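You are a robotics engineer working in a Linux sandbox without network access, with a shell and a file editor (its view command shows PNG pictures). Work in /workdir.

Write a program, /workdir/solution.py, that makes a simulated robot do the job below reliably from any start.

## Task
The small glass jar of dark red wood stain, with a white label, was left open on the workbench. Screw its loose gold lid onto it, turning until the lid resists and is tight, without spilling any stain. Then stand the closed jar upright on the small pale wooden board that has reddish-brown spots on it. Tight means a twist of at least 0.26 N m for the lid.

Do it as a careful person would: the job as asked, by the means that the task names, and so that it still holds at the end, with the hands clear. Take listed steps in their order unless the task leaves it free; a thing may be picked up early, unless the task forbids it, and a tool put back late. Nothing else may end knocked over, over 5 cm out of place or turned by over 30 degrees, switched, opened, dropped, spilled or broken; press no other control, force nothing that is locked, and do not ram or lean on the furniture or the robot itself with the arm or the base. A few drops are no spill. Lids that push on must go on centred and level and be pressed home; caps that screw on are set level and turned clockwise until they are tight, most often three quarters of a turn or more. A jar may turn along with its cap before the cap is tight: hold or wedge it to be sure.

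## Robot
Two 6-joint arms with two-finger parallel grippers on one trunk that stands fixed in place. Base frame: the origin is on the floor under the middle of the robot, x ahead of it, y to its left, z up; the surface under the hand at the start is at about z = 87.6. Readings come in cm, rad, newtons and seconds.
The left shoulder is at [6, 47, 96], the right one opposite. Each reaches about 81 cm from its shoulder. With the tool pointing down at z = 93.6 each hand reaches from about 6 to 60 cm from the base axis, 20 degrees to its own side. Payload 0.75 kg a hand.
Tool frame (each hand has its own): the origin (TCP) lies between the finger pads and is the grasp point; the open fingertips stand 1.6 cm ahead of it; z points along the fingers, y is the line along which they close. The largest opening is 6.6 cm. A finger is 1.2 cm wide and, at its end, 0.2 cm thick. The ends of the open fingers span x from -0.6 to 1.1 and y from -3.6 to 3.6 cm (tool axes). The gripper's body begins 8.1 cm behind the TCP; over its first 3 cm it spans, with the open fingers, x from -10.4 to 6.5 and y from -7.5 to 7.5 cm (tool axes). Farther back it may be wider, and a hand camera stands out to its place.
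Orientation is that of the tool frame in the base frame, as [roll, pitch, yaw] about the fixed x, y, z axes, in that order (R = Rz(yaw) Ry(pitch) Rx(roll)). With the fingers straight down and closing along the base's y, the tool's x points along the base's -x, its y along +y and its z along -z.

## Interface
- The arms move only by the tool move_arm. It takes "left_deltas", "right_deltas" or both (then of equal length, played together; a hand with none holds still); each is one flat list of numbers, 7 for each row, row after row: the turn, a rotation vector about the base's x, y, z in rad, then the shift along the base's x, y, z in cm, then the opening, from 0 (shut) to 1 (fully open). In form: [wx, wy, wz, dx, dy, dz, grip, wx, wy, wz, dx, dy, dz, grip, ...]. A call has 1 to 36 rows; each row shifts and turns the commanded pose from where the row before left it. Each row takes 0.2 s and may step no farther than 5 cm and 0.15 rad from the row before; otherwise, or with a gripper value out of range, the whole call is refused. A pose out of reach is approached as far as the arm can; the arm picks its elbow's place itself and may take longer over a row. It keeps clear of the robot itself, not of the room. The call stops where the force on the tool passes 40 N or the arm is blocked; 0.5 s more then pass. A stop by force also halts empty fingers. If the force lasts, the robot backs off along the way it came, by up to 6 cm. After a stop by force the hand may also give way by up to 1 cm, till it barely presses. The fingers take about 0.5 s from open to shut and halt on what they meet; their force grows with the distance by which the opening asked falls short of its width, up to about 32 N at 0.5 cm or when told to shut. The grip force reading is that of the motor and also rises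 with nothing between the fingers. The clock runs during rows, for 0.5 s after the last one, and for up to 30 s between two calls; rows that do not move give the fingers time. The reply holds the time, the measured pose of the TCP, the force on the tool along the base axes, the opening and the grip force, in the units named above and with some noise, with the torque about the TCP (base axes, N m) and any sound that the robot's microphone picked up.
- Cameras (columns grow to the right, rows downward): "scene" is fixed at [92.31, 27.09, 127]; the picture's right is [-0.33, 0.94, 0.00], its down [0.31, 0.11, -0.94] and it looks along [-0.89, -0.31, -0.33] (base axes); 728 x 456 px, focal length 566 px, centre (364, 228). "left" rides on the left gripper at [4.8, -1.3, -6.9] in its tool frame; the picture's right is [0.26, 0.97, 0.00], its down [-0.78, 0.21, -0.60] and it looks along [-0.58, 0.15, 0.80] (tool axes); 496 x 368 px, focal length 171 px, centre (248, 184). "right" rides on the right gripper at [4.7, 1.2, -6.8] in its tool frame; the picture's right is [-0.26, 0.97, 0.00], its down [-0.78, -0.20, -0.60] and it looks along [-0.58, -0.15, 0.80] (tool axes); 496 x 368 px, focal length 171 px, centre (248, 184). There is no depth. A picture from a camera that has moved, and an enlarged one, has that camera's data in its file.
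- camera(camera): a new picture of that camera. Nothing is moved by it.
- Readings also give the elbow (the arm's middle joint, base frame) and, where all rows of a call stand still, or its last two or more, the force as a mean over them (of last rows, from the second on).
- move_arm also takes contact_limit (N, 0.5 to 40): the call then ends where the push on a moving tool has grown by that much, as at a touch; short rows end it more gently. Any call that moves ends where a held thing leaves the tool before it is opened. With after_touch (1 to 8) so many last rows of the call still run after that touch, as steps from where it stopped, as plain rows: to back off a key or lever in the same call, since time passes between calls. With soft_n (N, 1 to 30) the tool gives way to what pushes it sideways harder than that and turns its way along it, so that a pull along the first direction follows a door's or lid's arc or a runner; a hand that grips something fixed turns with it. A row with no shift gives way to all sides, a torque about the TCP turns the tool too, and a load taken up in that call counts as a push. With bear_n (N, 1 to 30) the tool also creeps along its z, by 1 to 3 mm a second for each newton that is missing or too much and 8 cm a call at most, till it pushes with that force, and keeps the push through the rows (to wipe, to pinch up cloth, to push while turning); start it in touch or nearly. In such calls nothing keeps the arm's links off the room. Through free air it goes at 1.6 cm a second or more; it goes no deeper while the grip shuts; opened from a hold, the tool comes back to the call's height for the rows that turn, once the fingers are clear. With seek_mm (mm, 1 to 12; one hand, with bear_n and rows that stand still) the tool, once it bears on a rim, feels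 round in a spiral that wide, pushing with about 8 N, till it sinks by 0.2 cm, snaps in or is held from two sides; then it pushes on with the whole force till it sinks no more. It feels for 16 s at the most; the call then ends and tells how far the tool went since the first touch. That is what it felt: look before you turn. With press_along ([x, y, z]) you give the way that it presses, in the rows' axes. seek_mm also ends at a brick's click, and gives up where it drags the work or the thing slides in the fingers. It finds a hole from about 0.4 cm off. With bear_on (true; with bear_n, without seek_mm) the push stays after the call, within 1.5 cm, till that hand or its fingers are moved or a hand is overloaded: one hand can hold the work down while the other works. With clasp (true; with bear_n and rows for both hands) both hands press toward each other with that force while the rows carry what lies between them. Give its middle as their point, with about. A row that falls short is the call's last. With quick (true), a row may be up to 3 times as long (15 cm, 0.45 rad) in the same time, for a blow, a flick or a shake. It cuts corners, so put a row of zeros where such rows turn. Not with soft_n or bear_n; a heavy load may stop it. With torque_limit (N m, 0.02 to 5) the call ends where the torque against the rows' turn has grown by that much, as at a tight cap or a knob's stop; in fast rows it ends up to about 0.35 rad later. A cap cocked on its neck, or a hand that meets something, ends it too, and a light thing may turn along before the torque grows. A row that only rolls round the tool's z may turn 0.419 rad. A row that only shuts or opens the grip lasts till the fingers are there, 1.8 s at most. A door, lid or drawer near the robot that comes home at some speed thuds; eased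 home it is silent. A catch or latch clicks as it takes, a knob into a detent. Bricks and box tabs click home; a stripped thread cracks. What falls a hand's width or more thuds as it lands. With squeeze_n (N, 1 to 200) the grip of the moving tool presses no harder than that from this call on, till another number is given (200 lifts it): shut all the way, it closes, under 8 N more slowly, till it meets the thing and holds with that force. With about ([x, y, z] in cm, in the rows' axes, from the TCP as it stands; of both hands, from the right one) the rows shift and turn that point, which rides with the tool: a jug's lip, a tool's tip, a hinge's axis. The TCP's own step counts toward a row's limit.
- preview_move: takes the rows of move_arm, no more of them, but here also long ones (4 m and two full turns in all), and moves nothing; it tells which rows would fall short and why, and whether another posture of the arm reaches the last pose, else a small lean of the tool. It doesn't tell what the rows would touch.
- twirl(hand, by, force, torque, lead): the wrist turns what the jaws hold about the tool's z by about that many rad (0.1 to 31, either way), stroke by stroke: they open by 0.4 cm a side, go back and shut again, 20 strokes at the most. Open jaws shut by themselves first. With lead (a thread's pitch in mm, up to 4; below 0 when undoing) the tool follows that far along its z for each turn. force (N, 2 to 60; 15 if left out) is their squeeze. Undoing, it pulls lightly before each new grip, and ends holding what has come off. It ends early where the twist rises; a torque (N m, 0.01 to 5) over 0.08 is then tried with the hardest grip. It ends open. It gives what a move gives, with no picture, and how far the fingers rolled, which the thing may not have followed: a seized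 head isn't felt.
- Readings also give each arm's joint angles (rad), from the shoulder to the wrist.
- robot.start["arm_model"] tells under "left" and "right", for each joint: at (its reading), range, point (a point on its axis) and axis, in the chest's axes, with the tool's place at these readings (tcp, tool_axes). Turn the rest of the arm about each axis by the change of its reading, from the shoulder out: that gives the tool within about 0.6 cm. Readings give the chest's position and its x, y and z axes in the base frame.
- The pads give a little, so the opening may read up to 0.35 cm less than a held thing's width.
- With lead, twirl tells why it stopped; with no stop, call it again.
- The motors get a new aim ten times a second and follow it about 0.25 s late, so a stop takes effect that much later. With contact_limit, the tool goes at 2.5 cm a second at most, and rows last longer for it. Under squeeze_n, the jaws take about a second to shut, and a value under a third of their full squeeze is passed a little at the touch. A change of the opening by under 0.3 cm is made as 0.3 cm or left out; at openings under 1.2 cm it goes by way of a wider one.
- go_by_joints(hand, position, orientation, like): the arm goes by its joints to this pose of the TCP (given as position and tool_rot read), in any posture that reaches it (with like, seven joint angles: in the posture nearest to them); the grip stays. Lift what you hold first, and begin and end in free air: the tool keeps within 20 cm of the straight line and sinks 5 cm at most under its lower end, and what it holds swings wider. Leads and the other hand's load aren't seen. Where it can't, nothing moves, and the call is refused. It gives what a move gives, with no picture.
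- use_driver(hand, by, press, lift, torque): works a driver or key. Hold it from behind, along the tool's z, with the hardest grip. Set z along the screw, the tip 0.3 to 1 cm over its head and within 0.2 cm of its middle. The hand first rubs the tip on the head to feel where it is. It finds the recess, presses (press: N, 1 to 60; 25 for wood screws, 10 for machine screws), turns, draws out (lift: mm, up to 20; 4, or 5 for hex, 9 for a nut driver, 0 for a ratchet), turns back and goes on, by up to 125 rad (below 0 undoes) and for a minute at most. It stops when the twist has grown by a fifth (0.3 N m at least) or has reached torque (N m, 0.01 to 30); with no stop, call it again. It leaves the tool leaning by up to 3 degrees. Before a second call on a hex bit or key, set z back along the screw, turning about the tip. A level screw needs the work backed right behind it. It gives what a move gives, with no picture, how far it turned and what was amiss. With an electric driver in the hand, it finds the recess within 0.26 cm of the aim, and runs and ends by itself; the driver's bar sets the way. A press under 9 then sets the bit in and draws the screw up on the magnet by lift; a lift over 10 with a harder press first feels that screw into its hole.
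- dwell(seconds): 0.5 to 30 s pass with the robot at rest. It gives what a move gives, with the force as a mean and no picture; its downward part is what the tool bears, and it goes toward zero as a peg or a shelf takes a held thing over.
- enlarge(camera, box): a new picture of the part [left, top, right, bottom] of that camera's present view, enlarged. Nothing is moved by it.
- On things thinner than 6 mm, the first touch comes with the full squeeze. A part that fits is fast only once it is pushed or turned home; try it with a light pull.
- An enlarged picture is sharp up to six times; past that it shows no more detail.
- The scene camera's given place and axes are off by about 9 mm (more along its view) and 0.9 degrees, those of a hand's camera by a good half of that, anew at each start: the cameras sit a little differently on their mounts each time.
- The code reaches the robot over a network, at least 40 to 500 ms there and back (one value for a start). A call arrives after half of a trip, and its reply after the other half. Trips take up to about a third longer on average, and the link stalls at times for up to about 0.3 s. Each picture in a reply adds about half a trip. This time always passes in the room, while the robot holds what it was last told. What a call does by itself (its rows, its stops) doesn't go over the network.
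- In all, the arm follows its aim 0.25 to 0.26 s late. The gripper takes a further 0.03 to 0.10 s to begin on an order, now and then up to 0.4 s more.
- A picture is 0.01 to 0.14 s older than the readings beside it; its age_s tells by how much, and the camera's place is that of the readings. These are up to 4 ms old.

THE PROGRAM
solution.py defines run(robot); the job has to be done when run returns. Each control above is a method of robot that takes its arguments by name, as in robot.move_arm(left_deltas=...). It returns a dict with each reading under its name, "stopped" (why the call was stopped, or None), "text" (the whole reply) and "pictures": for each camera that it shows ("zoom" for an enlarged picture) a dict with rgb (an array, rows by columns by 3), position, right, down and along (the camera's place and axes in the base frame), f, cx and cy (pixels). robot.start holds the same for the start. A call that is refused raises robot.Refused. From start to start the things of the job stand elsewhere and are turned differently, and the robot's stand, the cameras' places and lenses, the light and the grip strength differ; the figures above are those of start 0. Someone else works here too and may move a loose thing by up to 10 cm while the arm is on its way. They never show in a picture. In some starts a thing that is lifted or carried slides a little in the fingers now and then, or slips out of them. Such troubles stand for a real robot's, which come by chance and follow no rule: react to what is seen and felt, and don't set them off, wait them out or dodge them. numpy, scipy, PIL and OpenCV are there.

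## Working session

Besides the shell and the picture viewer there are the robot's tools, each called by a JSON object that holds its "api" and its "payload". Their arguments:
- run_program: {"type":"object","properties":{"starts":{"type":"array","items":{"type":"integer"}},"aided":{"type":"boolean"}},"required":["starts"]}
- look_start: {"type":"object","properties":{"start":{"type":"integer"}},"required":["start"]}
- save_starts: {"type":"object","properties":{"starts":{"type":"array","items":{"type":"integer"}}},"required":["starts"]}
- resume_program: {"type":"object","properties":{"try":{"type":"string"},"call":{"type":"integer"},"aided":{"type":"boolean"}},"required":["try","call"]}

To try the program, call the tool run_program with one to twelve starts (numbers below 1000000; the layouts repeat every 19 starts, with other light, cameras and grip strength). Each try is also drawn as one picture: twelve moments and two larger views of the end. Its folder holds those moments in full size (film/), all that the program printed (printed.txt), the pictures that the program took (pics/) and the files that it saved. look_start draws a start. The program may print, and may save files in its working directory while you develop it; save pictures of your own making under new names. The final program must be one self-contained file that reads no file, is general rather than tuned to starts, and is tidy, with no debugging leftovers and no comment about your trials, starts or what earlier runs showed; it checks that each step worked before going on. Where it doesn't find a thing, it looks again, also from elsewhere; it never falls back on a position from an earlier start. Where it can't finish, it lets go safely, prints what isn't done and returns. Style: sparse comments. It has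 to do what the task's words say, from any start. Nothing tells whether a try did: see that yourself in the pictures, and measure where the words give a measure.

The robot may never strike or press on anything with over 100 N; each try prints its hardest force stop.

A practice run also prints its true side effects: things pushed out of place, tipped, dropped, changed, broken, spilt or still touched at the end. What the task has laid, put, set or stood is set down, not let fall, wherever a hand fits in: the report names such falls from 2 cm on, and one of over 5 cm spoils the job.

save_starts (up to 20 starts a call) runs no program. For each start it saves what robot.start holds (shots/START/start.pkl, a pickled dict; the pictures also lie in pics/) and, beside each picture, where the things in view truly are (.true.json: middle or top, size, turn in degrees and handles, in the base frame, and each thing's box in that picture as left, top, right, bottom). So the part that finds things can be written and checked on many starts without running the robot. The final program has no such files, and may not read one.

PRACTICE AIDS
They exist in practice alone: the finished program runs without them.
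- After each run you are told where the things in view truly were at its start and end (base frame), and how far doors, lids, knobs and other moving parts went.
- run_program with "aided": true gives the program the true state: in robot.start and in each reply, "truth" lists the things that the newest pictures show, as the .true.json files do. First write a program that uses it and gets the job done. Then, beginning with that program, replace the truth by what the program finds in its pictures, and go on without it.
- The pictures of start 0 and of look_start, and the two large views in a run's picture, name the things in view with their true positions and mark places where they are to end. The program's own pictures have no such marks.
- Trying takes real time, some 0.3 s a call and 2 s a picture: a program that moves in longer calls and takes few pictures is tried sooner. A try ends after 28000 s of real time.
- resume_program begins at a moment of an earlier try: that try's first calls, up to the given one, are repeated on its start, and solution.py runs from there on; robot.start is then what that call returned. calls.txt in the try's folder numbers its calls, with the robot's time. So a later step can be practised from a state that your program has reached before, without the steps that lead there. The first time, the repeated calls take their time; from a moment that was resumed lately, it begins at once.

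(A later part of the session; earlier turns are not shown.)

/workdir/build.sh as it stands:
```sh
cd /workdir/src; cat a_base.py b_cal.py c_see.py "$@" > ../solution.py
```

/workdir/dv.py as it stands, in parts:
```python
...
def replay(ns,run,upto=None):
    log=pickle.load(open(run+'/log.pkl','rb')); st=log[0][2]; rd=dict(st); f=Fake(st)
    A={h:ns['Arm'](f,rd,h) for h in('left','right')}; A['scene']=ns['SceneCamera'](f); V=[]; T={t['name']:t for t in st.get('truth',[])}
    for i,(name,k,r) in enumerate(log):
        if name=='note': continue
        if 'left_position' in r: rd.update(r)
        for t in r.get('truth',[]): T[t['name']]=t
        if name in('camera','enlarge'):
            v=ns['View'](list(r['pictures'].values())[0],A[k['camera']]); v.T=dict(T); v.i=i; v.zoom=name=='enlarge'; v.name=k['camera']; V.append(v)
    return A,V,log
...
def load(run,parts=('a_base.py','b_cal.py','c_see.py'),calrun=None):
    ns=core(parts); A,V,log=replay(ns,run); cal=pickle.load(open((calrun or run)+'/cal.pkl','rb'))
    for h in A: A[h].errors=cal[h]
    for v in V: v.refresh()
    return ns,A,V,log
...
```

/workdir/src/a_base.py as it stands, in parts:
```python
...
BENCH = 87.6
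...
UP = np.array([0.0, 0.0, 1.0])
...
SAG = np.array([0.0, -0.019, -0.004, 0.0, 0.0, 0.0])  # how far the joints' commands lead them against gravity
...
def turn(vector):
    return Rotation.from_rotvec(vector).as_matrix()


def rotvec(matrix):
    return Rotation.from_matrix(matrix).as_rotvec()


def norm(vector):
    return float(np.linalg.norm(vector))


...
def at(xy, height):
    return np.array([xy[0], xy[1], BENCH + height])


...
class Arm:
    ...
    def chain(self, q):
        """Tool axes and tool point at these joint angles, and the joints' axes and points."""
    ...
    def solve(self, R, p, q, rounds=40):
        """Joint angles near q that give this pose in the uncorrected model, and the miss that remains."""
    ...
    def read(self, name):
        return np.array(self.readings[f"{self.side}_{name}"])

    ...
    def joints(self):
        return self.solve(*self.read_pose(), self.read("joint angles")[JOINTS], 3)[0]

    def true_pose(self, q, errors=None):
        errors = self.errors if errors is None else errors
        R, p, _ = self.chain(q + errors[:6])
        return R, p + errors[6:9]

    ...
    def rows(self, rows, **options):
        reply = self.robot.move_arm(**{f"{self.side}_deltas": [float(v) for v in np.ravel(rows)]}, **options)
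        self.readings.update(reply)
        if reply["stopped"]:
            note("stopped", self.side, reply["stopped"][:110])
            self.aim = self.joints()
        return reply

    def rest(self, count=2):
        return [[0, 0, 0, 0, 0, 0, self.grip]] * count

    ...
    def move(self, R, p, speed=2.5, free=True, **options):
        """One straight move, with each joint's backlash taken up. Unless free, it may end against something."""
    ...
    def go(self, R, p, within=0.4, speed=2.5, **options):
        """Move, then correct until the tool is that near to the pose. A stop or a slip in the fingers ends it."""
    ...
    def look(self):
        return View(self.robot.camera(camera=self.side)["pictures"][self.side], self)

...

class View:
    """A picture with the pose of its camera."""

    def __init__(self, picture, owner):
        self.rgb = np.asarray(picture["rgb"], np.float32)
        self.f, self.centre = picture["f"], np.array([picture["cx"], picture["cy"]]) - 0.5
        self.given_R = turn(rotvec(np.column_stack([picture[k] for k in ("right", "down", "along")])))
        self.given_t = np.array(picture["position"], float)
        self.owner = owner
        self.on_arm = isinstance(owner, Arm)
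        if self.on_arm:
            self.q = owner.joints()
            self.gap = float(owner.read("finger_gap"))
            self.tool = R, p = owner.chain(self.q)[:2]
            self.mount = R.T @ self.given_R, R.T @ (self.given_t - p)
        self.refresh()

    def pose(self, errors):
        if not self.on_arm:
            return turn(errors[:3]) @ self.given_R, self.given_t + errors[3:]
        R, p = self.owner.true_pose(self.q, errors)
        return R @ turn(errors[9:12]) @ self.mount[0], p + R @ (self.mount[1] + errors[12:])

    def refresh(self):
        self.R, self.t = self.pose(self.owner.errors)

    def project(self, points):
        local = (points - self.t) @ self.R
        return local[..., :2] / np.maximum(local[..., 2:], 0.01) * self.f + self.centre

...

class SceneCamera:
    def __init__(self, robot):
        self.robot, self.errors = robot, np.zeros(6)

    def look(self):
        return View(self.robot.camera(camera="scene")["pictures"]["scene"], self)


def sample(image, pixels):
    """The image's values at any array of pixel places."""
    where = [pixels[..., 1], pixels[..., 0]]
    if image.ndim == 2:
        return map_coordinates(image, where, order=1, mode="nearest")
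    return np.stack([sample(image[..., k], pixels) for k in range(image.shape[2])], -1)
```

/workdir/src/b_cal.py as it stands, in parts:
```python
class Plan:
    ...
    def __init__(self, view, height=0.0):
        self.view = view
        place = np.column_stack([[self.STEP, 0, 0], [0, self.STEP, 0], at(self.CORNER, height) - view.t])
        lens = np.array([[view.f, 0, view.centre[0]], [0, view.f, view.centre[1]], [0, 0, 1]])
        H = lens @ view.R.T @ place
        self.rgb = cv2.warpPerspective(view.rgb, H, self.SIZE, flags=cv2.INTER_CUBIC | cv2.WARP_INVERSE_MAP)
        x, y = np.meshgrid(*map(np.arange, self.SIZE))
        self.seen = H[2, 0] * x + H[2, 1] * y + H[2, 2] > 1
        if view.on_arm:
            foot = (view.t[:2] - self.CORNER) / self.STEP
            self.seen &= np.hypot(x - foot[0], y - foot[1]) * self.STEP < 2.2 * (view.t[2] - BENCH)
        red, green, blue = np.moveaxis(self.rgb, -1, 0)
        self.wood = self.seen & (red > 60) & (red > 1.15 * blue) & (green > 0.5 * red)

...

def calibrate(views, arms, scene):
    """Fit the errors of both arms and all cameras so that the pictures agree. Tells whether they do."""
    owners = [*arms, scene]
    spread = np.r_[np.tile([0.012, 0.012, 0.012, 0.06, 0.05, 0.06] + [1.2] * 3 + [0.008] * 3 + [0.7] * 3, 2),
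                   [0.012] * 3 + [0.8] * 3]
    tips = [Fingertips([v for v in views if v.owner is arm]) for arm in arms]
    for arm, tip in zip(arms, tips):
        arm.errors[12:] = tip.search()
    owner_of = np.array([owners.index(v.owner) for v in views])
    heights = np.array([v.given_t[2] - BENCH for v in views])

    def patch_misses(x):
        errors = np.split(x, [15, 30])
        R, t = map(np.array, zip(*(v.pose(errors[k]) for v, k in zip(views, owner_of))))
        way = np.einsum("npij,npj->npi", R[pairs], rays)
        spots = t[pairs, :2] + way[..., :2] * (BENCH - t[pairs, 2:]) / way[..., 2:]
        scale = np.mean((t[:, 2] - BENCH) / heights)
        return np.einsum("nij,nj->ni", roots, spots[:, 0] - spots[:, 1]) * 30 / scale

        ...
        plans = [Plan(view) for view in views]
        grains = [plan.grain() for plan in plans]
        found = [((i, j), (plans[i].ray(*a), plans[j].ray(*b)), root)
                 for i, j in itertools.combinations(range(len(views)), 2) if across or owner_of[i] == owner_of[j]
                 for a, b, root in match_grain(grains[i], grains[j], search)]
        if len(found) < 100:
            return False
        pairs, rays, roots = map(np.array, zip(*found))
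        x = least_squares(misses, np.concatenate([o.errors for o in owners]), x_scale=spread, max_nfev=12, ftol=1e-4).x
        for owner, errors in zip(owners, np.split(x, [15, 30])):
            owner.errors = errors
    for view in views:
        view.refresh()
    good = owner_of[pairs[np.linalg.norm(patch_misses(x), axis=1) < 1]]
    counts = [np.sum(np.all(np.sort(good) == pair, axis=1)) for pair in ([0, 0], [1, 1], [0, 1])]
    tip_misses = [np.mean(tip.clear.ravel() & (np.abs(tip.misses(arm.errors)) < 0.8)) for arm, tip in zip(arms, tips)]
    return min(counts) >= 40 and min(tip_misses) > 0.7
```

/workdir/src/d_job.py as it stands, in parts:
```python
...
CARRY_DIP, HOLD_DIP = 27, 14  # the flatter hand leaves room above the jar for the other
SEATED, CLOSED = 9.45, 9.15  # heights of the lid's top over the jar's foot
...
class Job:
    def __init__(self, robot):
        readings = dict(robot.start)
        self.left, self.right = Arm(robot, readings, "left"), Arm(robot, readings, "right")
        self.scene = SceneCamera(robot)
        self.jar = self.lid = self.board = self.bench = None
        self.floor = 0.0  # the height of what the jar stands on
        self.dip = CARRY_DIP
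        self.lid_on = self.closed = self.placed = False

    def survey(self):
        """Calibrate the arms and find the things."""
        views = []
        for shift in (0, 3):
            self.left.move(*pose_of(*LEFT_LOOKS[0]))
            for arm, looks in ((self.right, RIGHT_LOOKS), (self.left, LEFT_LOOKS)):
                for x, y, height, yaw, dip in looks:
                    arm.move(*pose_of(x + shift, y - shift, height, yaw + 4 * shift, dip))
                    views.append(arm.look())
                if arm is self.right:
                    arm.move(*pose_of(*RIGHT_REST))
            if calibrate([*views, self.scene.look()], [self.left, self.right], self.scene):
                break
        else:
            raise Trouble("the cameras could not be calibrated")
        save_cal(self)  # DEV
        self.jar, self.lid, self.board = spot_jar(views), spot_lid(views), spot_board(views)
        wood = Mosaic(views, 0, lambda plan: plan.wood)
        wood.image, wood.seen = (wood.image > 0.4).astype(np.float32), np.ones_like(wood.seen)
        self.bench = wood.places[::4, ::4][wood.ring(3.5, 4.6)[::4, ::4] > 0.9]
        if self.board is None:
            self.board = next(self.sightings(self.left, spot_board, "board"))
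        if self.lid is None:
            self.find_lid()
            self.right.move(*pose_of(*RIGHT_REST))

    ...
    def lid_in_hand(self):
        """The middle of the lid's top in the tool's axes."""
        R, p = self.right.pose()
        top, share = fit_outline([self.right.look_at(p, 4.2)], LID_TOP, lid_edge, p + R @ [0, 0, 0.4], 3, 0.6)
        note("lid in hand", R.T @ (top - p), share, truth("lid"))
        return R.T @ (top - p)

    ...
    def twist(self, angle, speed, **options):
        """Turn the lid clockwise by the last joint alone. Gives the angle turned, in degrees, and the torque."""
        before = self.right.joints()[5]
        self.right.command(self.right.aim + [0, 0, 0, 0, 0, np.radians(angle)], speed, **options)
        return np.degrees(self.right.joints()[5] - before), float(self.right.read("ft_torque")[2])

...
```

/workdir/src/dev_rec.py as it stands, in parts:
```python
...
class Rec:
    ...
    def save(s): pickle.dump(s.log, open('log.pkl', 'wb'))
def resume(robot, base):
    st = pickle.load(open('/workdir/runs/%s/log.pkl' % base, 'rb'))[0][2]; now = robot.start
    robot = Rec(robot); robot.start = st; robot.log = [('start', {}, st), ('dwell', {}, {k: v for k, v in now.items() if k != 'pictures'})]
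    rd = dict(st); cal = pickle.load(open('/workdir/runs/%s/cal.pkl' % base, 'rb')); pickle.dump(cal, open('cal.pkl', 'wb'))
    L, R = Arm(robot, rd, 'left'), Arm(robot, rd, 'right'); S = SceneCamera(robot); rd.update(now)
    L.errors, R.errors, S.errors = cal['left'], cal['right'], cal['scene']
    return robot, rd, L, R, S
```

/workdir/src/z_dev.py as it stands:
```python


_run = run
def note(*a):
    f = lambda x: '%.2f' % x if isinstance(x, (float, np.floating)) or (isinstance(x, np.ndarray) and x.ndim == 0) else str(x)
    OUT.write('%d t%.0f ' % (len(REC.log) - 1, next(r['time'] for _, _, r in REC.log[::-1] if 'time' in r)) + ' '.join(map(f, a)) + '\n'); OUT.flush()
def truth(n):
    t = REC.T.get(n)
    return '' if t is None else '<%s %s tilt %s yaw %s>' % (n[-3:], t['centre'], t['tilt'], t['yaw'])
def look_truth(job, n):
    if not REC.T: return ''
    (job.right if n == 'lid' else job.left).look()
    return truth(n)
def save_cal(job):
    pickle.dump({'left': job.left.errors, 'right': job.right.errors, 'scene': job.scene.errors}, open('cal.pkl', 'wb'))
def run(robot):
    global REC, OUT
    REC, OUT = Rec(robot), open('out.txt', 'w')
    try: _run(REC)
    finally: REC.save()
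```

View /workdir/pics/b1.png

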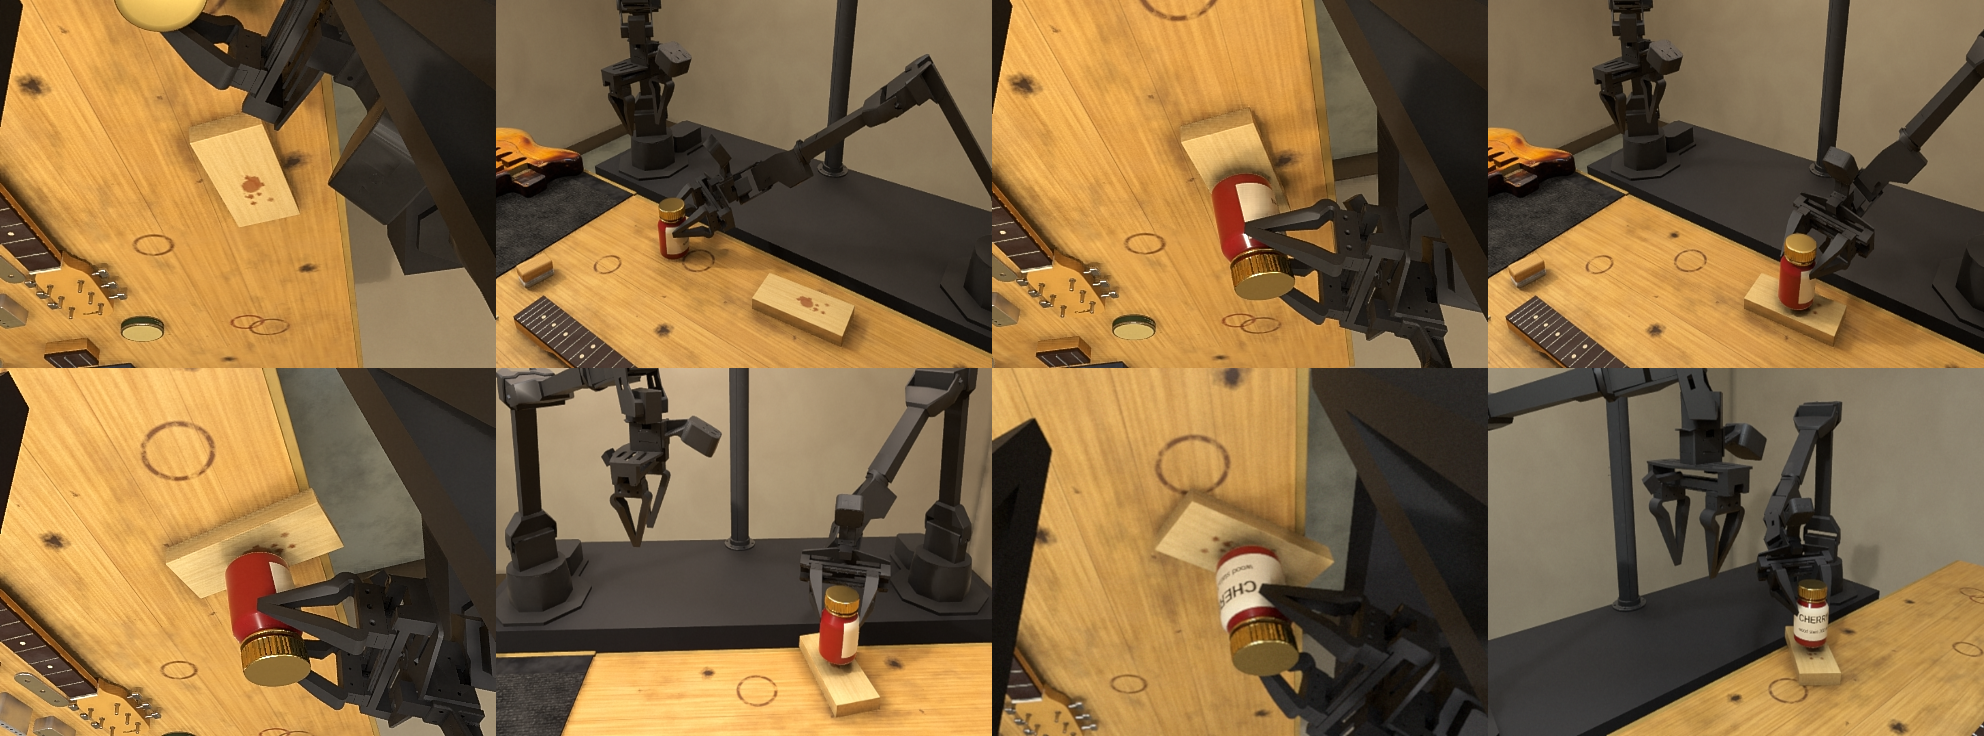

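```bash
cd /workdir; export OMP_NUM_THREADS=1; cat > t_b2.py <<'E'
from dv import *
for run in sorted(glob.glob('runs/01[23]_*')):
    ns,A,V,log=load(run); res=[]; ns['note']=lambda *a:res.append(a[1:])
    T=V[0].T['maple blank']; ns['spot_board'](V[:10]); b=res[-1][:2]
    out=[]
    for a,s in zip(V[11:],V[12:]):
        if s.name=='scene' and a.name=='right' and a.zoom:
            for v in(a,s):
                ns['spot_board']([v],b); out.append('%s %s %.2f'%(v.name[0],res[-1][0]-b[0],res[-1][2]))
    print(run[9:],b[0]-T['centre'][:2],'scene err',A['scene'].errors*[57,57,57,1,1,1],' | '.join(out))
E
python3 t_b2.py
```

```text
start0 [ 0.3 -0.2] scene err [-0.28  0.37  0.36 -1.3  -0.63 -0.13] r [0. 0.] 0.82 | s [-0.2  0.2] 0.90 | r [0.  0.2] 0.51 | s [0.  0.2] 0.81 | r [0. 0.] 0.64 | s [0. 0.] 0.53
start2 [0.  0.2] scene err [ 1.04 -0.12 -0.15 -0.06  0.28  0.27] r [0. 0.] 0.76 | s [0.2 0. ] 0.88 | r [ 0.  -0.2] 0.61 | s [ 0.2 -0.4] 0.53
start3 [-0.1  0.1] scene err [-0.63  0.05 -0.65  0.21  0.85 -0.04] r [ 0.  -0.2] 0.91 | s [0. 0.] 0.88 | r [ 0.  -0.2] 0.64 | s [ 0.  -0.2] 0.65
start4 [ 0.1 -0.1] scene err [ 0.71 -0.37  0.33  0.66  0.06  0.19] r [0. 0.] 0.72 | s [-0.6  0. ] 0.74 | r [-0.2  0. ] 0.68 | s [-0.6  0. ] 0.72 | r [0. 0.] 0.65 | s [-0.6 -0.2] 0.56
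start5 [-0.5  0.1] scene err [-0.28  0.58 -0.18  1.07  1.4   1.23] r [ 0.  -0.2] 0.88 | s [0.  0.2] 0.92 | r [ 0.  -0.2] 0.52 | s [0.  0.2] 0.63
start6 [ 0.6 -0.4] scene err [ 0.68 -0.92 -0.12 -0.1  -0.37 -0.12] r [-0.2 -0.2] 0.84 | s [ 0.  -0.2] 0.81 | r [-0.2 -0.4] 0.63 | s [ 0.  -0.4] 0.46
start10 [-0.1  0.3] scene err [-0.32  0.2  -0.31 -0.38  0.92 -0.45] r [0. 0.] 0.91 | s [0.2 0.2] 0.83 | r [0. 0.] 0.79 | s [0.2 0.2] 0.45
start11 [0.  0.7] scene err [ 0.73 -0.64  0.16 -0.52 -0.37 -0.6 ] r [ 0.  -0.2] 0.84 | s [0. 0.] 0.89 | r [ 0.  -0.2] 0.69 | s [0. 0.] 0.63
start12 [-0.5 -0.6] scene err [-0.18  0.77 -0.44  0.22  0.36 -0.23] r [ 0.  -0.2] 0.92 | s [0. 0.] 0.89 | r [ 0.  -0.2] 0.58 | s [ 0.  -0.2] 0.72
start13 [0.5 0.1] scene err [-0.54  0.16 -0.48 -0.65  0.88 -0.21] r [0. 0.] 0.85 | s [0.2 0. ] 0.80 | r [0. 0.] 0.67 | s [ 0.2 -0.2] 0.61
start14 [0.4 1.1] scene err [-0.31 -0.4  -0.36  0.16 -0.01  0.53] r [ 0.  -0.2] 0.89 | s [-2.4 -3. ] 0.90 | r [ 0.  -0.2] 0.58 | s [-2.4 -3. ] 0.62
start15 [-0.1 -0.2] scene err [-0.16 -0.16 -0.34 -1.24 -0.65 -0.85] r [0. 0.] 0.79 | s [0. 0.] 0.89 | r [ 0.  -0.2] 0.63 | s [0.2 0. ] 0.64
start16 [-0.1 -0.1] scene err [ 0.13  0.12 -0.51  0.6   0.88 -0.44] r [0. 0.] 0.82 | s [0. 0.] 0.81 | r [ 0.  -0.2] 0.67 | s [-0.2  0. ] 0.57
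start17 [ 0.2 -0.1] scene err [ 0.24  0.24 -0.94  1.23 -0.57 -0.59] r [0. 0.] 0.69 | s [0. 0.] 0.83 | r [0.4 0.2] 0.54 | s [0.2 0.2] 0.68 | r [0.2 0.2] 0.51 | s [0.2 0.2] 0.54
start18 [ 0.3 -0.1] scene err [ 0.03 -0.77  0.12 -1.47  0.26  0.11] r [0. 0.] 0.83 | s [0. 0.] 0.76 | r [0. 0.] 0.82 | s [0. 0.] 0.78 | r [0. 0.] 0.65 | s [0.2 0. ] 0.55
start7 [0.1 0. ] scene err [-0.03 -0.    0.03  0.81  0.48  0.08] r [0. 0.] 0.88 | s [0.2 0. ] 0.93 | r [ 0.  -0.2] 0.66 | s [0.2 0. ] 0.61
start8 [-0.1  0. ] scene err [-0.38  0.05 -0.49  0.08 -0.09  0.69] r [ 0.  -0.2] 0.83 | s [-1.   1.6] 0.43 | r [ 0.  -0.2] 0.61 | s [0.  0.2] 0.47
start9 [ 0.1 -0.6] scene err [-0.04  0.81 -0.49 -0.42 -1.   -1.01] r [0. 0.] 0.72 | s [0. 0.] 0.96 | r [0. 0.] 0.47 | s [0. 0.] 0.36
```

```bash
cd /workdir; export OMP_NUM_THREADS=1; mkdir -p old; cp -r src old/src_scene; python3 - <<'E'
p='src/b_cal.py'; s=open(p).read()
s=s.replace('''        self.seen = H[2, 0] * x + H[2, 1] * y + H[2, 2] > 1
        if view.on_arm:
            foot = (view.t[:2] - self.CORNER) / self.STEP
            self.seen &= np.hypot(x - foot[0], y - foot[1]) * self.STEP < 2.2 * (view.t[2] - BENCH)
''','''        foot = (view.t[:2] - self.CORNER) / self.STEP
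        near = np.hypot(x - foot[0], y - foot[1]) * self.STEP < 2.2 * (view.t[2] - BENCH)
        self.seen = near & (H[2, 0] * x + H[2, 1] * y + H[2, 2] > 1)
''')
s=s.replace('''def calibrate(views, arms, scene):
    """Fit the errors of both arms and all cameras so that the pictures agree. Tells whether they do."""
    owners = [*arms, scene]
    spread = np.r_[np.tile([0.012, 0.012, 0.012, 0.06, 0.05, 0.06] + [1.2] * 3 + [0.008] * 3 + [0.7] * 3, 2),
                   [0.012] * 3 + [0.8] * 3]
''','''def calibrate(views, arms):
    """Fit the errors of both arms and their cameras so that the pictures agree. Tells whether they do."""
    spread = np.tile([0.012, 0.012, 0.012, 0.06, 0.05, 0.06] + [1.2] * 3 + [0.008] * 3 + [0.7] * 3, 2)
''')
s=s.replace("np.split(x, [15, 30])","np.split(x, 2)").replace("owners.index(v.owner)","arms.index(v.arm)").replace("v.owner","v.arm").replace("owner_of","arm_of")
s=s.replace("np.concatenate([o.errors for o in owners])","np.concatenate([a.errors for a in arms])")
s=s.replace('''        for owner, errors in zip(owners, np.split(x, 2)):
            owner.errors = errors''','''        for arm, errors in zip(arms, np.split(x, 2)):
            arm.errors = errors''')
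open(p,'w').write(s)
p='src/a_base.py'; s=open(p).read()
a=s.index('class View:'); b=s.index('    def project(')
s=s[:a]+'''class View:
    """A picture with the pose of the hand camera that took it."""

    def __init__(self, picture, arm):
        self.rgb = np.asarray(picture["rgb"], np.float32)
        self.f, self.centre = picture["f"], np.array([picture["cx"], picture["cy"]]) - 0.5
        self.arm, self.q, self.gap = arm, arm.joints(), float(arm.read("finger_gap"))
        self.tool = R, p = arm.chain(self.q)[:2]
        axes = turn(rotvec(np.column_stack([picture[k] for k in ("right", "down", "along")])))
        self.mount = R.T @ axes, R.T @ (np.array(picture["position"]) - p)
        self.refresh()

    def pose(self, errors):
        R, p = self.arm.true_pose(self.q, errors)
        return R @ turn(errors[9:12]) @ self.mount[0], p + R @ (self.mount[1] + errors[12:])

    def refresh(self):
        self.R, self.t = self.pose(self.arm.errors)

'''+s[b:]
a=s.index('class SceneCamera:'); b=s.index('def sample(')
s=s[:a]+s[b:]
open(p,'w').write(s)
p='src/b_cal.py'; s=open(p).read()
s=s.replace("heights = np.array([v.given_t[2] - BENCH for v in views])","heights = np.array([v.pose(np.zeros(15))[1][2] - BENCH for v in views])")
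open(p,'w').write(s)
p='dv.py'; s=open(p).read()
s=s.replace(" A['scene']=ns['SceneCamera'](f);","").replace("if name in('camera','enlarge'):","if name in('camera','enlarge') and k['camera']!='scene':")
open(p,'w').write(s)
E
cat > t_cal3.py <<'E'
from dv import *
import time
for run in sys.argv[1:]:
    ns,A,V,log=load(run); out=[]
    for mode in(0,1):
        if mode:
            for a in A.values(): a.errors=np.zeros(15)
            t=time.time(); ok=ns['calibrate'](V[:10],[A['left'],A['right']]); t=time.time()-t
            for v in V: v.refresh()
        E={}
        for v in V:
            if not v.zoom: continue
            J=v.T['stain jar']; L=v.T['lid']; on=np.linalg.norm(np.array(J['centre'][:2])-L['centre'][:2])<1
            for name,g,sh,e in(('jar',np.array(J['centre'])+[0,0,4.4],'RIM','rim_edge'),('lid',np.array(L['centre'])+[0,0,.75],'LID_TOP','lid_edge')):
                if np.abs(v.project(g)-np.array(v.rgb.shape[1::-1])/2).max()>130 or (name=='jar' and on): continue
                key=v.name[0]+name+('on' if on else '')
                if key in E: continue
                top,share=ns['fit_outline']([v],ns[sh],ns[e],g,3 if key=='rjar' else 2,1.4)
                if share>.6: E[key]=top-g
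        out.append('L-R %s lid-jar %s final-jar %s'%(E['ljar']-E['rjar'],(E['rlid']-E['rjar'])[:2],(E.get('llidon',np.zeros(3))-E['rjar'])[:2]) if 'ljar' in E and 'rjar' in E and 'rlid' in E else str(list(E)))
    print(run[9:],ok,'%.0fs'%t,' || '.join(out),flush=True)
E
(python3 t_cal3.py runs/012_* runs/013_start[789] > o1.txt 2>&1 &  python3 t_cal3.py runs/013_start1? > o2.txt 2>&1; wait); cat o1.txt o2.txt
```

```text
start0 True 21s L-R [0.18 0.05 0.05] lid-jar [-0.03 -0.05] final-jar [ 0.3 -0. ] || L-R [0.15 0.05 0.05] lid-jar [-0.02 -0.04] final-jar [ 0.26 -0.  ]
start2 True 18s L-R [-0.05  0.03 -0.07] lid-jar [-0.05  0.06] final-jar [ 0.01 -0.04] || L-R [-0.05  0.04 -0.07] lid-jar [-0.05  0.07] final-jar [ 0.01 -0.02]
start3 True 17s L-R [ 0.09  0.04 -0.04] lid-jar [-0.12  0.03] final-jar [0.25 0.09] || L-R [ 0.09  0.04 -0.04] lid-jar [-0.14  0.03] final-jar [0.3  0.09]
start4 True 20s L-R [0.09 0.03 0.04] lid-jar [0.05 0.01] final-jar [ 0.12 -0.03] || L-R [0.09 0.04 0.04] lid-jar [0.06 0.01] final-jar [ 0.12 -0.03]
start5 True 16s L-R [ 0.12  0.05 -0.04] lid-jar [-0.02 -0.06] final-jar [0.07 0.11] || L-R [ 0.12  0.09 -0.05] lid-jar [-0.   -0.06] final-jar [0.01 0.13]
start6 True 18s L-R [ 0.08  0.05 -0.01] lid-jar [0.05 0.07] final-jar [0.35 0.14] || L-R [0.08 0.04 0.02] lid-jar [0.01 0.08] final-jar [0.48 0.08]
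start7 True 17s L-R [ 0.06 -0.12 -0.08] lid-jar [-0.14 -0.03] final-jar [ 0.24 -0.11] || L-R [ 0.07 -0.12 -0.08] lid-jar [-0.14 -0.03] final-jar [ 0.24 -0.11]
start8 True 17s L-R [ 0.03  0.09 -0.11] lid-jar [0.06 0.02] final-jar [-0.06  0.1 ] || L-R [ 0.05  0.05 -0.11] lid-jar [0.02 0.02] final-jar [0.04 0.06]
start9 True 19s L-R [-0.07 -0.02 -0.12] lid-jar [-0.02 -0.04] final-jar [-0.04 -0.03] || L-R [-0.   -0.11 -0.12] lid-jar [-0.08 -0.1 ] final-jar [ 0.12 -0.04]
start10 True 19s L-R [ 0.06 -0.02 -0.06] lid-jar [-0.06 -0.03] final-jar [0.04 0.1 ] || L-R [ 0.06 -0.   -0.06] lid-jar [-0.04 -0.03] final-jar [0.   0.12]
start11 True 21s L-R [0.1  0.03 0.06] lid-jar [0.05 0.04] final-jar [0.05 0.1 ] || L-R [0.1  0.03 0.05] lid-jar [0.06 0.06] final-jar [0.   0.15]
start12 True 20s L-R [ 0.02 -0.    0.02] lid-jar [0.15 0.08] final-jar [-0.37  0.06] || L-R [0.03 0.   0.02] lid-jar [0.13 0.07] final-jar [-0.34  0.05]
start13 True 20s L-R [ 0.14 -0.15 -0.06] lid-jar [ 0.01 -0.09] final-jar [ 0.21 -0.12] || L-R [ 0.16 -0.2  -0.05] lid-jar [-0.01 -0.11] final-jar [ 0.31 -0.17]
start14 True 23s L-R [0.03 0.04 0.05] lid-jar [0.06 0.02] final-jar [-0.11 -0.03] || L-R [ 0.05 -0.    0.05] lid-jar [0.03 0.02] final-jar [-0.01 -0.03]
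start15 True 19s L-R [ 0.14  0.02 -0.09] lid-jar [-0.16 -0.07] final-jar [ 0.1  -0.03] || L-R [ 0.13  0.   -0.09] lid-jar [-0.2  -0.08] final-jar [ 0.15 -0.07]
start16 True 16s L-R [ 0.11 -0.11 -0.02] lid-jar [ 0.01 -0.04] final-jar [ 0.06 -0.02] || L-R [ 0.1  -0.1  -0.01] lid-jar [ 0.02 -0.04] final-jar [ 0.03 -0.01]
start17 True 22s L-R [ 0.07 -0.04  0.04] lid-jar [-0.02  0.01] final-jar [ 0.13 -0.03] || L-R [ 0.07 -0.05  0.05] lid-jar [-0.06 -0.  ] final-jar [ 0.16 -0.04]
start18 True 20s L-R [ 0.05  0.07 -0.04] lid-jar [ 0.04 -0.01] final-jar [-0.02  0.03] || L-R [ 0.04  0.09 -0.03] lid-jar [ 0.05 -0.  ] final-jar [-0.03  0.04]
```

```bash
cd /workdir; python3 - <<'E'
p='src/dev_rec.py'; s=open(p).read()
a=s.index('def resume(')
s=s[:a]+'''def resume(robot, base):
    global REC, OUT
    st = pickle.load(open('/workdir/runs/%s/log.pkl' % base, 'rb'))[0][2]; now = robot.start
    REC = robot = Rec(robot); OUT = open('out.txt', 'w'); robot.start = st; robot.log = [('start', {}, st), ('dwell', {}, {k: v for k, v in now.items() if k != 'pictures'})]
    cal = pickle.load(open('/workdir/runs/%s/cal.pkl' % base, 'rb')); pickle.dump(cal, open('cal.pkl', 'wb'))
    job = Job(robot); job.left.readings.update(now); job.left.readings.update(robot.dwell(seconds=0.5))
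    for a in (job.left, job.right):
        a.errors = cal[a.side]; a.aim = a.joints() + SAG; a.grip = float(a.read('finger_gap') > 6.3)
    return job
'''
open(p,'w').write(s)
p='src/z_dev.py'; s=open(p).read()
s=s.replace(", 'scene': job.scene.errors","")
open(p,'w').write(s)
p='src/d_job.py'; s=open(p).read()
s=s.replace("        self.scene = SceneCamera(robot)\n","").replace("calibrate([*views, self.scene.look()], [self.left, self.right], self.scene)","calibrate(views, [self.left, self.right])").replace(", self.scene.look()]","]")
open(p,'w').write(s)
E
cat > src/e_cock.py <<'E'
def run(robot):
    job = resume(robot, '012_start4'); right = job.right
    job.jar = np.array([27.8, -3.29]); job.dip = HOLD_DIP
    try:
        R0 = right.pose()[0]; held = job.lid_in_hand()
        for tilt, axis in ((7, 0), (12, 0), (12, 1)):
            R = R0 @ turn(np.radians(tilt) * np.eye(3)[axis])
            seat = at(job.jar, SEATED) - R @ held + 1.0 * ((R @ [0, 0, 1]) * [-1, -1, 0])
            right.go(R, seat + 3 * UP, within=0.15)
            for h in (2.2, 1.6): right.move(R, seat + h * UP, speed=0.4)
            right.move(R, seat - 0.3 * UP, speed=0.3, free=False)
            note('TILT', tilt, axis, right.pose()[1] - seat, np.degrees(right.pose()[0][:2, 2]), look_truth(job, 'lid'), truth('stain jar'))
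            tot = 0
            for k in range(5):
                (Ra, pa, _) = right.chain(right.aim)
                r = right.rows([[0, 0, -0.087, 0, 0, 0, 0]] * 4 + right.rest(1), torque_limit=0.3)
                if not r['stopped']: right.aim = right.solve(turn([0, 0, -0.348]) @ Ra, pa, right.aim)[0]
                tot += 20
                note('  turn', tot, right.read('ft_torque'), right.read('force'), right.pose()[1] - seat, np.degrees(right.pose()[0][:2, 2]), look_truth(job, 'lid'), truth('stain jar'))
                if r['stopped']: break
            for k in range(tot // 20 + 1):
                (Ra, pa, _) = right.chain(right.aim)
                right.rows([[0, 0, 0.087, 0, 0, 0.03, 0]] * 4 + right.rest(1))
                right.aim = right.solve(turn([0, 0, 0.348]) @ Ra, pa + 0.12 * UP, right.aim)[0]
            note('  back', right.read('ft_torque'), look_truth(job, 'lid'), truth('stain jar'))
            R, p = right.pose(); right.move(R, p + 2.5 * UP, speed=0.6)
            note('  up', right.read('finger_gap'), look_truth(job, 'lid'), truth('stain jar'))
            if REC.T['stain jar']['centre'][2] > 92.4 or right.read('finger_gap') < 4: break
    finally: REC.save()
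E
sh build.sh d_job.py dev_rec.py z_dev.py e_cock.py; sed -n 60,66p runs/012_start4/calls.txt | cut -c1-150
```

```text
60 111.2 s enlarge
61 113.8 s move_arm
62 115.1 s move_arm
63 115.3 s enlarge
64 116.9 s move_arm
65 118.3 s move_arm
66 119.8 s move_arm
```

{"api": "resume_program", "payload": {"try": "012_start4", "call": 62, "aided": true}}

```text
start 4: the program ran to its end; ended at 216 s after 78 calls; force stops 0; side effects: stain is still touched; stain/cap is still touched; picture: runs/014_start4/film.png
truly, at the start (base frame, cm): stain jar middle [41.7, -1.0, 92.0], turned 141.0 degrees; maple blank middle [28.9, 10.9, 88.6], turned 168.0 degrees; lid middle [34.0, -15.0, 88.3], turned -90.0 degrees; felt rubbing block middle [52.0, -21.0, 89.1], turned -10.0 degrees; guitar neck middle [58.0, 19.3, 89.1], turned 90.0 degrees; truss rod wrench middle [61.3, -39.6, 88.5], turned 177.0 degrees; spliced lead middle [67.0, -18.9, 87.8], turned -10.0 degrees
truly, at the end (base frame, cm): stain jar middle [27.8, -3.4, 92.0], turned 128.0 degrees; maple blank middle [28.9, 10.9, 88.6], turned 168.0 degrees; lid middle [27.9, -3.4, 99.6], turned 3.0 degrees; felt rubbing block middle [52.0, -21.0, 89.1], turned -10.0 degrees; guitar neck middle [58.0, 19.3, 89.1], turned 90.0 degrees; spliced lead middle [67.0, -18.9, 87.8], turned -10.0 degrees
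truly, parts that move: capo jaw turns from 10 (shut) to -8 (open) degrees: -0 at the start, -0 to -0 on the way, -0 at the end; heat dial turns from -120 (shut) to 120 (open) degrees: -120 at the start, -120 to -120 on the way, -120 at the end; soldering station switch turns from -14 (shut) to 14 (open) degrees: -14 at the start, -14 to -14 on the way, -14 at the end
```

```bash
cd /workdir; grep -v "   go" runs/014_start4/out.txt | cut -c1-215
```

```text
3 t116 lid in hand [ 0.   -0.01  0.38] 0.84 <lid [27.8, -3.4, 99.6] tilt 0 yaw -17.0>
12 t129 TILT 7 0 [0.1  0.05 0.12] [ 1.68 -6.7 ] <lid [27.9, -3.2, 96.5] tilt 7 yaw -17.0> <jar [27.9, -3.3, 92.0] tilt 0 yaw 128.0>
14 t131   turn 20 [ 0.33 -0.29  0.07] [-10.5 -19.5  -6.9] [-0.01 -0.03  0.37] [-0.01 -6.32] <lid [27.8, -3.3, 96.7] tilt 6 yaw -36.0> <jar [27.9, -3.3, 92.0] tilt 0 yaw 128.0>
16 t133   turn 40 [-0.38  0.05  0.05] [-1.5 -1.8  2.1] [ 0.02 -0.05  0.45] [-1.53 -5.89] <lid [27.8, -3.3, 96.8] tilt 6 yaw -56.0> <jar [27.9, -3.3, 92.0] tilt 0 yaw 128.0>
18 t135   turn 60 [-0.36  0.09  0.05] [0.  0.4 2.6] [ 0.03 -0.01  0.42] [-2.97 -4.97] <lid [27.8, -3.2, 96.8] tilt 6 yaw -76.0> <jar [27.9, -3.3, 92.0] tilt 0 yaw 128.0>
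20 t137   turn 80 [-0.49 -0.03  0.11] [ 9.8 17.7 12. ] [ 0.2  -0.02  0.05] [-3.76 -3.71] <lid [28.0, -3.2, 96.4] tilt 5 yaw -96.0> <jar [27.9, -3.3, 92.0] tilt 1 yaw 128.0>
22 t139   turn 100 [-0.56  0.02  0.15] [ 9.4 15.8 11.1] [ 0.22 -0.03  0.05] [-4.21 -2.16] <lid [28.0, -3.2, 96.4] tilt 4 yaw -116.0> <jar [27.9, -3.3, 92.0] tilt 1 yaw 128.0>
29 t150   back [-0.43  0.44 -0.28] <lid [28.0, -3.2, 96.6] tilt 8 yaw 2.0> <jar [27.9, -3.3, 92.0] tilt 0 yaw 128.0>
31 t152   up 4.84 <lid [28.1, -3.1, 99.4] tilt 8 yaw 2.0> <jar [27.9, -3.3, 92.0] tilt 0 yaw 128.0>
36 t159 TILT 12 0 [ 0.06 -0.02  1.15] [  2.61 -10.6 ] <lid [27.8, -3.2, 97.4] tilt 11 yaw -17.0> <jar [27.9, -3.3, 92.0] tilt 0 yaw 128.0>
38 t161   turn 20 [-0.03 -0.1   0.05] [ -8.8 -17.7  -4.2] [-0.4  -0.05  1.16] [ -0.58 -10.51] <lid [27.4, -3.2, 97.6] tilt 10 yaw -37.0> <jar [27.9, -3.4, 92.0] tilt 0 yaw 128.0>
40 t164   turn 40 [ 0.3  -0.27  0.02] [-12.3 -22.   -6.2] [-0.44 -0.03  1.16] [-3.86 -9.45] <lid [27.3, -3.2, 97.6] tilt 10 yaw -56.0> <jar [27.9, -3.4, 92.0] tilt 0 yaw 128.0>
42 t166   turn 60 [ 0.4  -0.43  0.02] [-2.6 -0.1  3.5] [-0.41  0.21  1.12] [-5.93 -7.19] <lid [27.3, -2.9, 97.5] tilt 9 yaw -76.0> <jar [27.9, -3.4, 92.0] tilt 0 yaw 128.0>
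44 t168   turn 80 [-0.03 -0.18  0.1 ] [ 8.5 21.4 13.3] [-0.58  0.41  1.07] [-7.77 -4.36] <lid [27.1, -2.7, 97.5] tilt 9 yaw -96.0> <jar [27.9, -3.4, 92.0] tilt 0 yaw 128.0>
46 t171   turn 100 [ 0.09 -0.25  0.05] [ 8.5 21.5 12.8] [-0.6   0.54  1.07] [-8.54 -1.08] <lid [27.1, -2.5, 97.4] tilt 9 yaw -116.0> <jar [27.9, -3.4, 92.0] tilt 0 yaw 128.0>
53 t182   back [-0.35  0.36 -0.32] <lid [27.8, -3.1, 96.8] tilt 12 yaw 2.0> <jar [27.9, -3.4, 92.0] tilt 0 yaw 128.0>
55 t183   up 4.84 <lid [27.8, -3.2, 99.4] tilt 12 yaw 2.0> <jar [27.8, -3.4, 92.0] tilt 0 yaw 128.0>
60 t192 TILT 12 1 [ 0.05 -0.02  0.27] [-11.39  -1.5 ] <lid [28.0, -3.3, 96.7] tilt 13 yaw -17.0> <jar [27.8, -3.4, 92.0] tilt 0 yaw 128.0>
62 t194   turn 20 [-0.65  0.01  0.21] [ 9.  11.8 14.4] [ 0.06 -0.06 -0.22] [-11.16   1.72] <lid [27.9, -3.3, 96.3] tilt 1 yaw -36.0> <jar [27.9, -3.4, 92.0] tilt 1 yaw 128.0>
64 t196   turn 40 [-0.77  0.52  0.27] [ 7.8  7.7 14.3] [ 0.01 -0.16 -0.25] [-9.46  5.31] <lid [27.9, -3.3, 96.3] tilt 0 yaw -56.0> <jar [27.9, -3.3, 92.0] tilt 0 yaw 128.0>
66 t198   turn 60 [-0.64  0.81  0.22] [ 5.3  4.  12.7] [-0.04 -0.21 -0.24] [-6.81  8.32] <lid [27.9, -3.3, 96.3] tilt 0 yaw -76.0> <jar [27.9, -3.3, 92.0] tilt 0 yaw 128.0>
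68 t200   turn 80 [-0.63  1.14  0.15] [ 6.4  5.6 14.3] [-0.13 -0.22 -0.3 ] [-2.88 10.11] <lid [27.9, -3.3, 96.2] tilt 0 yaw -96.0> <jar [27.9, -3.3, 92.0] tilt 0 yaw 128.0>
70 t202   turn 100 [-0.53  1.17  0.13] [ 3.4  3.3 12.9] [-0.19 -0.16 -0.31] [ 1.15 10.12] <lid [28.0, -3.2, 96.2] tilt 1 yaw -116.0> <jar [28.0, -3.3, 92.0] tilt 1 yaw 128.0>
77 t213   back [ 0.34 -0.25 -0.07] <lid [27.9, -3.4, 96.9] tilt 2 yaw 3.0> <jar [27.8, -3.4, 92.0] tilt 1 yaw 128.0>
79 t216   up 4.87 <lid [27.9, -3.4, 99.6] tilt 1 yaw 3.0> <jar [27.8, -3.4, 92.0] tilt 1 yaw 128.0>
```

```bash
cd /workdir; export OMP_NUM_THREADS=1; cat > t_sl.py <<'E'
from dv import *
import re
for run in sorted(glob.glob(sys.argv[1])):
    L=open(run+'/out.txt').read().splitlines(); log=pickle.load(open(run+'/log.pkl','rb'))
    st=[l for l in L if ' stroke ' in l][-1]; i=int(st.split()[0]); fin=[l for l in L if ' finish ' in l]; j=int(fin[-1].split()[0])
    T={}; res=[]
    for k,(n,a,r) in enumerate(log):
        for t in r.get('truth',[]): T[t['name']]=(t,k)
        if k==i: a0=(T['lid'][0]['yaw'],T['stain jar'][0]['yaw'])
        if k>j and T['lid'][1]>j and T['stain jar'][1]>j and not res: res=(T['lid'][0]['yaw'],T['stain jar'][0]['yaw'])
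    w=lambda x:(x+180)%360-180
    r=log[j][2]
    print(run[5:],'gap',r['left_finger_gap'],'F',r['left_finger_force'],'jar slip',w(a0[1]-res[1]),'lid adv',w(a0[0]-res[0]-a0[1]+res[1]),'Fz',r['right_force'][2],[l.split()[4] for l in fin])
E
python3 t_sl.py 'runs/01[23]_*'
```

```text
012_start0 gap 5.81 F 31.9 jar slip 0.0 lid adv 6.0 Fz 4.8 ['0.36', '0.39', '0.41', '0.49']
012_start2 gap 5.77 F 20.5 jar slip 0.0 lid adv 5.0 Fz 8.3 ['0.26', '0.42', '0.45', '0.49']
012_start3 gap 5.92 F 30.2 jar slip -1.0 lid adv 9.0 Fz -0.7 ['0.36', '0.38', '0.42', '0.45', '0.51']
012_start4 gap 5.77 F 32.9 jar slip 0.0 lid adv 9.0 Fz 1.9 ['0.27', '0.36', '0.44', '0.45', '0.47', '0.49']
012_start5 gap 5.85 F 28.4 jar slip 0.0 lid adv 3.0 Fz -2.6 ['0.35', '0.45', '0.48']
012_start6 gap 5.77 F 32.8 jar slip 0.0 lid adv 7.0 Fz 4.0 ['0.31', '0.39', '0.43', '0.46', '0.51']
013_start10 gap 5.76 F 18.6 jar slip 7.0 lid adv 9.0 Fz 4.6 ['0.33', '0.37', '0.37', '0.46', '0.42', '0.29', '0.28', '0.36', '0.38', '0.35', '0.40', '0.52']
013_start11 gap 5.8 F 33.0 jar slip 0.0 lid adv 9.0 Fz 0.8 ['0.31', '0.40', '0.38', '0.39', '0.46', '0.56']
013_start12 gap 5.79 F 33.1 jar slip 0.0 lid adv 5.0 Fz 3.2 ['0.23', '0.44', '0.46', '0.52']
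013_start13 gap 5.76 F 22.3 jar slip 5.0 lid adv 7.0 Fz 0.8 ['0.31', '0.32', '0.35', '0.34', '0.38', '0.43', '0.50']
013_start14 gap 5.76 F 32.9 jar slip 0.0 lid adv 8.0 Fz -1.1 ['0.32', '0.32', '0.36', '0.46', '0.51']
013_start15 gap 5.77 F 28.6 jar slip 0.0 lid adv 6.0 Fz 4.1 ['0.33', '0.34', '0.42', '0.51']
013_start16 gap 5.88 F 28.6 jar slip 0.0 lid adv 6.0 Fz 5.0 ['0.32', '0.41', '0.45', '0.50']
013_start17 gap 5.95 F 26.0 jar slip 0.0 lid adv 6.0 Fz 3.4 ['0.38', '0.38', '0.43', '0.48']
013_start18 gap 5.97 F 33.0 jar slip 0.0 lid adv 6.0 Fz -0.4 ['0.32', '0.34', '0.46', '0.49']
013_start7 gap 5.79 F 29.3 jar slip 2.0 lid adv 6.0 Fz 3.3 ['0.26', '0.40', '0.45', '0.47', '0.51']
013_start8 gap 5.96 F 32.6 jar slip 0.0 lid adv 6.0 Fz 6.5 ['0.37', '0.42', '0.46', '0.51']
013_start9 gap 5.83 F 33.3 jar slip 0.0 lid adv 9.0 Fz 5.5 ['0.30', '0.37', '0.41', '0.45', '0.45', '0.51']
```

```bash
cd /workdir; cat > src/e_press.py <<'E'
def run(robot):
    job = resume(robot, '013_start10'); right = job.right
    job.jar = np.array([31.87, -4.89]); job.dip = HOLD_DIP
    try:
        for press in (0.9,):
            R, p = right.pose(); right.move(R, p - press * UP, speed=0.5, free=False)
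            note('PRESS', press, right.pose()[1] - p, right.read('force'), look_truth(job, 'lid'), truth('stain jar'))
            for k in range(13):
                a, t = job.twist(2, 1.0)
                note('  fin', a, t, right.read('force'), right.pose()[1] - p, np.degrees(right.pose()[0][:2, 2]), right.read('finger_gap'), right.read('finger_force'), look_truth(job, 'lid'), truth('stain jar'))
    finally: REC.save()
E
sh build.sh d_job.py dev_rec.py z_dev.py e_press.py; sed -n 101,105p runs/013_start10/calls.txt | cut -c1-150
```

```text
101 166.0 s enlarge
102 167.8 s move_arm
103 169.1 s move_arm
104 170.1 s move_arm
105 171.2 s move_arm
```

{"api": "resume_program", "payload": {"try": "013_start10", "call": 102, "aided": true}}

```text
start 10: the program ran to its end; ended at 189 s after 29 calls; force stops 0; side effects: stain is still touched; stain/cap is still touched; picture: runs/015_start10/film.png
truly, at the start (base frame, cm): stain jar middle [40.2, -5.4, 92.0], turned -33.0 degrees; maple blank middle [40.9, 12.1, 88.6], turned 160.0 degrees; lid middle [34.0, -15.0, 88.3], turned -90.0 degrees; felt rubbing block middle [52.0, -21.0, 89.1], turned -10.0 degrees; guitar neck middle [58.0, 19.3, 89.1], turned 90.0 degrees; truss rod wrench middle [61.3, -39.6, 88.5], turned 177.0 degrees; spliced lead middle [67.0, -18.9, 87.8], turned -10.0 degrees
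truly, at the end (base frame, cm): stain jar middle [32.0, -5.1, 92.0], turned -47.0 degrees; maple blank middle [40.9, 12.1, 88.6], turned 160.0 degrees; lid middle [32.0, -5.1, 96.0], turned 90.0 degrees; felt rubbing block middle [52.0, -21.0, 89.1], turned -10.0 degrees; guitar neck middle [58.0, 19.3, 89.1], turned 90.0 degrees; spliced lead middle [67.0, -18.9, 87.8], turned -10.0 degrees; iron lead middle [72.8, -11.0, 88.3]; solder spool middle [70.4, 12.2, 89.0], turned -130.0 degrees
truly, parts that move: capo jaw turns from 10 (shut) to -8 (open) degrees: -0 at the start, -0 to -0 on the way, -0 at the end; heat dial turns from -120 (shut) to 120 (open) degrees: -120 at the start, -120 to -120 on the way, -120 at the end
```

```bash
cd /workdir; grep -v "   go" runs/015_start10/out.txt | cut -c1-215
```

```text
4 t171 PRESS 0.90 [ 0.14  0.14 -0.1 ] [ 9.5 14.2 17.9] <lid [32.1, -5.2, 96.0] tilt 0 yaw 105.0> <jar [32.1, -5.2, 92.0] tilt 0 yaw -40.0>
6 t172   fin 0.74 0.32 [ 6.9  9.7 15.9] [ 0.14  0.14 -0.1 ] [0.82 0.73] 4.96 21.70 <lid [32.1, -5.2, 96.0] tilt 0 yaw 105.0> <jar [32.1, -5.2, 92.0] tilt 0 yaw -40.0>
8 t174   fin 1.63 0.43 [ 1.5  0.7 10.5] [ 0.14  0.14 -0.11] [0.88 0.73] 4.96 21.20 <lid [32.1, -5.2, 96.0] tilt 0 yaw 103.0> <jar [32.1, -5.2, 92.0] tilt 0 yaw -41.0>
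10 t175   fin 2.07 0.41 [ 1.4  0.4 10. ] [ 0.13  0.13 -0.12] [0.91 0.74] 4.96 21.70 <lid [32.1, -5.2, 96.0] tilt 0 yaw 101.0> <jar [32.1, -5.2, 92.0] tilt 0 yaw -41.0>
12 t177   fin 2.09 0.44 [ 2.7  3.5 12.6] [ 0.12  0.13 -0.13] [0.88 0.8 ] 4.96 21.60 <lid [32.1, -5.2, 96.0] tilt 0 yaw 100.0> <jar [32.1, -5.2, 92.0] tilt 0 yaw -41.0>
14 t178   fin 2.60 0.30 [1.5 0.5 9.4] [ 0.16  0.12 -0.15] [1.06 0.67] 4.96 20.90 <lid [32.1, -5.2, 96.0] tilt 0 yaw 100.0> <jar [32.1, -5.2, 92.0] tilt 0 yaw -41.0>
16 t179   fin 2.19 0.21 [-2.6 -6.   5.9] [ 0.19  0.08 -0.18] [1.   0.73] 4.93 20.30 <lid [32.1, -5.2, 96.0] tilt 0 yaw 100.0> <jar [32.1, -5.2, 92.0] tilt 0 yaw -41.0>
18 t181   fin 1.34 0.35 [ 4.1  6.6 13.8] [ 0.23  0.09 -0.18] [1.18 0.63] 4.90 19.70 <lid [32.1, -5.2, 96.0] tilt 0 yaw 100.0> <jar [32.1, -5.2, 92.0] tilt 0 yaw -41.0>
20 t182   fin 1.41 0.47 [ 1.3  0.2 10.2] [ 0.23  0.08 -0.19] [1.14 0.64] 4.90 20.20 <lid [32.1, -5.2, 96.0] tilt 0 yaw 99.0> <jar [32.1, -5.2, 92.0] tilt 0 yaw -41.0>
22 t183   fin 1.88 0.47 [ 0.4 -1.8  7.6] [ 0.22  0.08 -0.2 ] [1.13 0.67] 4.86 19.80 <lid [32.1, -5.2, 96.0] tilt 0 yaw 97.0> <jar [32.1, -5.2, 92.0] tilt 0 yaw -41.0>
24 t185   fin 2.52 0.50 [ 5.1  4.4 12.6] [ 0.22  0.08 -0.2 ] [1.25 0.48] 4.86 20.10 <lid [32.1, -5.2, 96.0] tilt 0 yaw 95.0> <jar [32.1, -5.2, 92.0] tilt 0 yaw -41.0>
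26 t186   fin 1.84 0.44 [ 1.4 -0.7  8.7] [ 0.17  0.1  -0.21] [1.31 0.57] 4.86 19.70 <lid [32.0, -5.2, 96.0] tilt 0 yaw 94.0> <jar [32.0, -5.2, 92.0] tilt 0 yaw -43.0>
28 t187   fin 2.22 0.41 [-3.3 -7.   6.1] [ 0.1   0.12 -0.2 ] [1.21 0.54] 4.86 19.70 <lid [32.0, -5.2, 96.0] tilt 0 yaw 92.0> <jar [32.0, -5.2, 92.0] tilt 0 yaw -45.0>
30 t189   fin 2.00 0.49 [ -6.1 -13.9   1.5] [ 0.07  0.13 -0.2 ] [1.2  0.47] 4.86 20.10 <lid [32.0, -5.1, 96.0] tilt 0 yaw 90.0> <jar [32.0, -5.1, 92.0] tilt 0 yaw -47.0>
```

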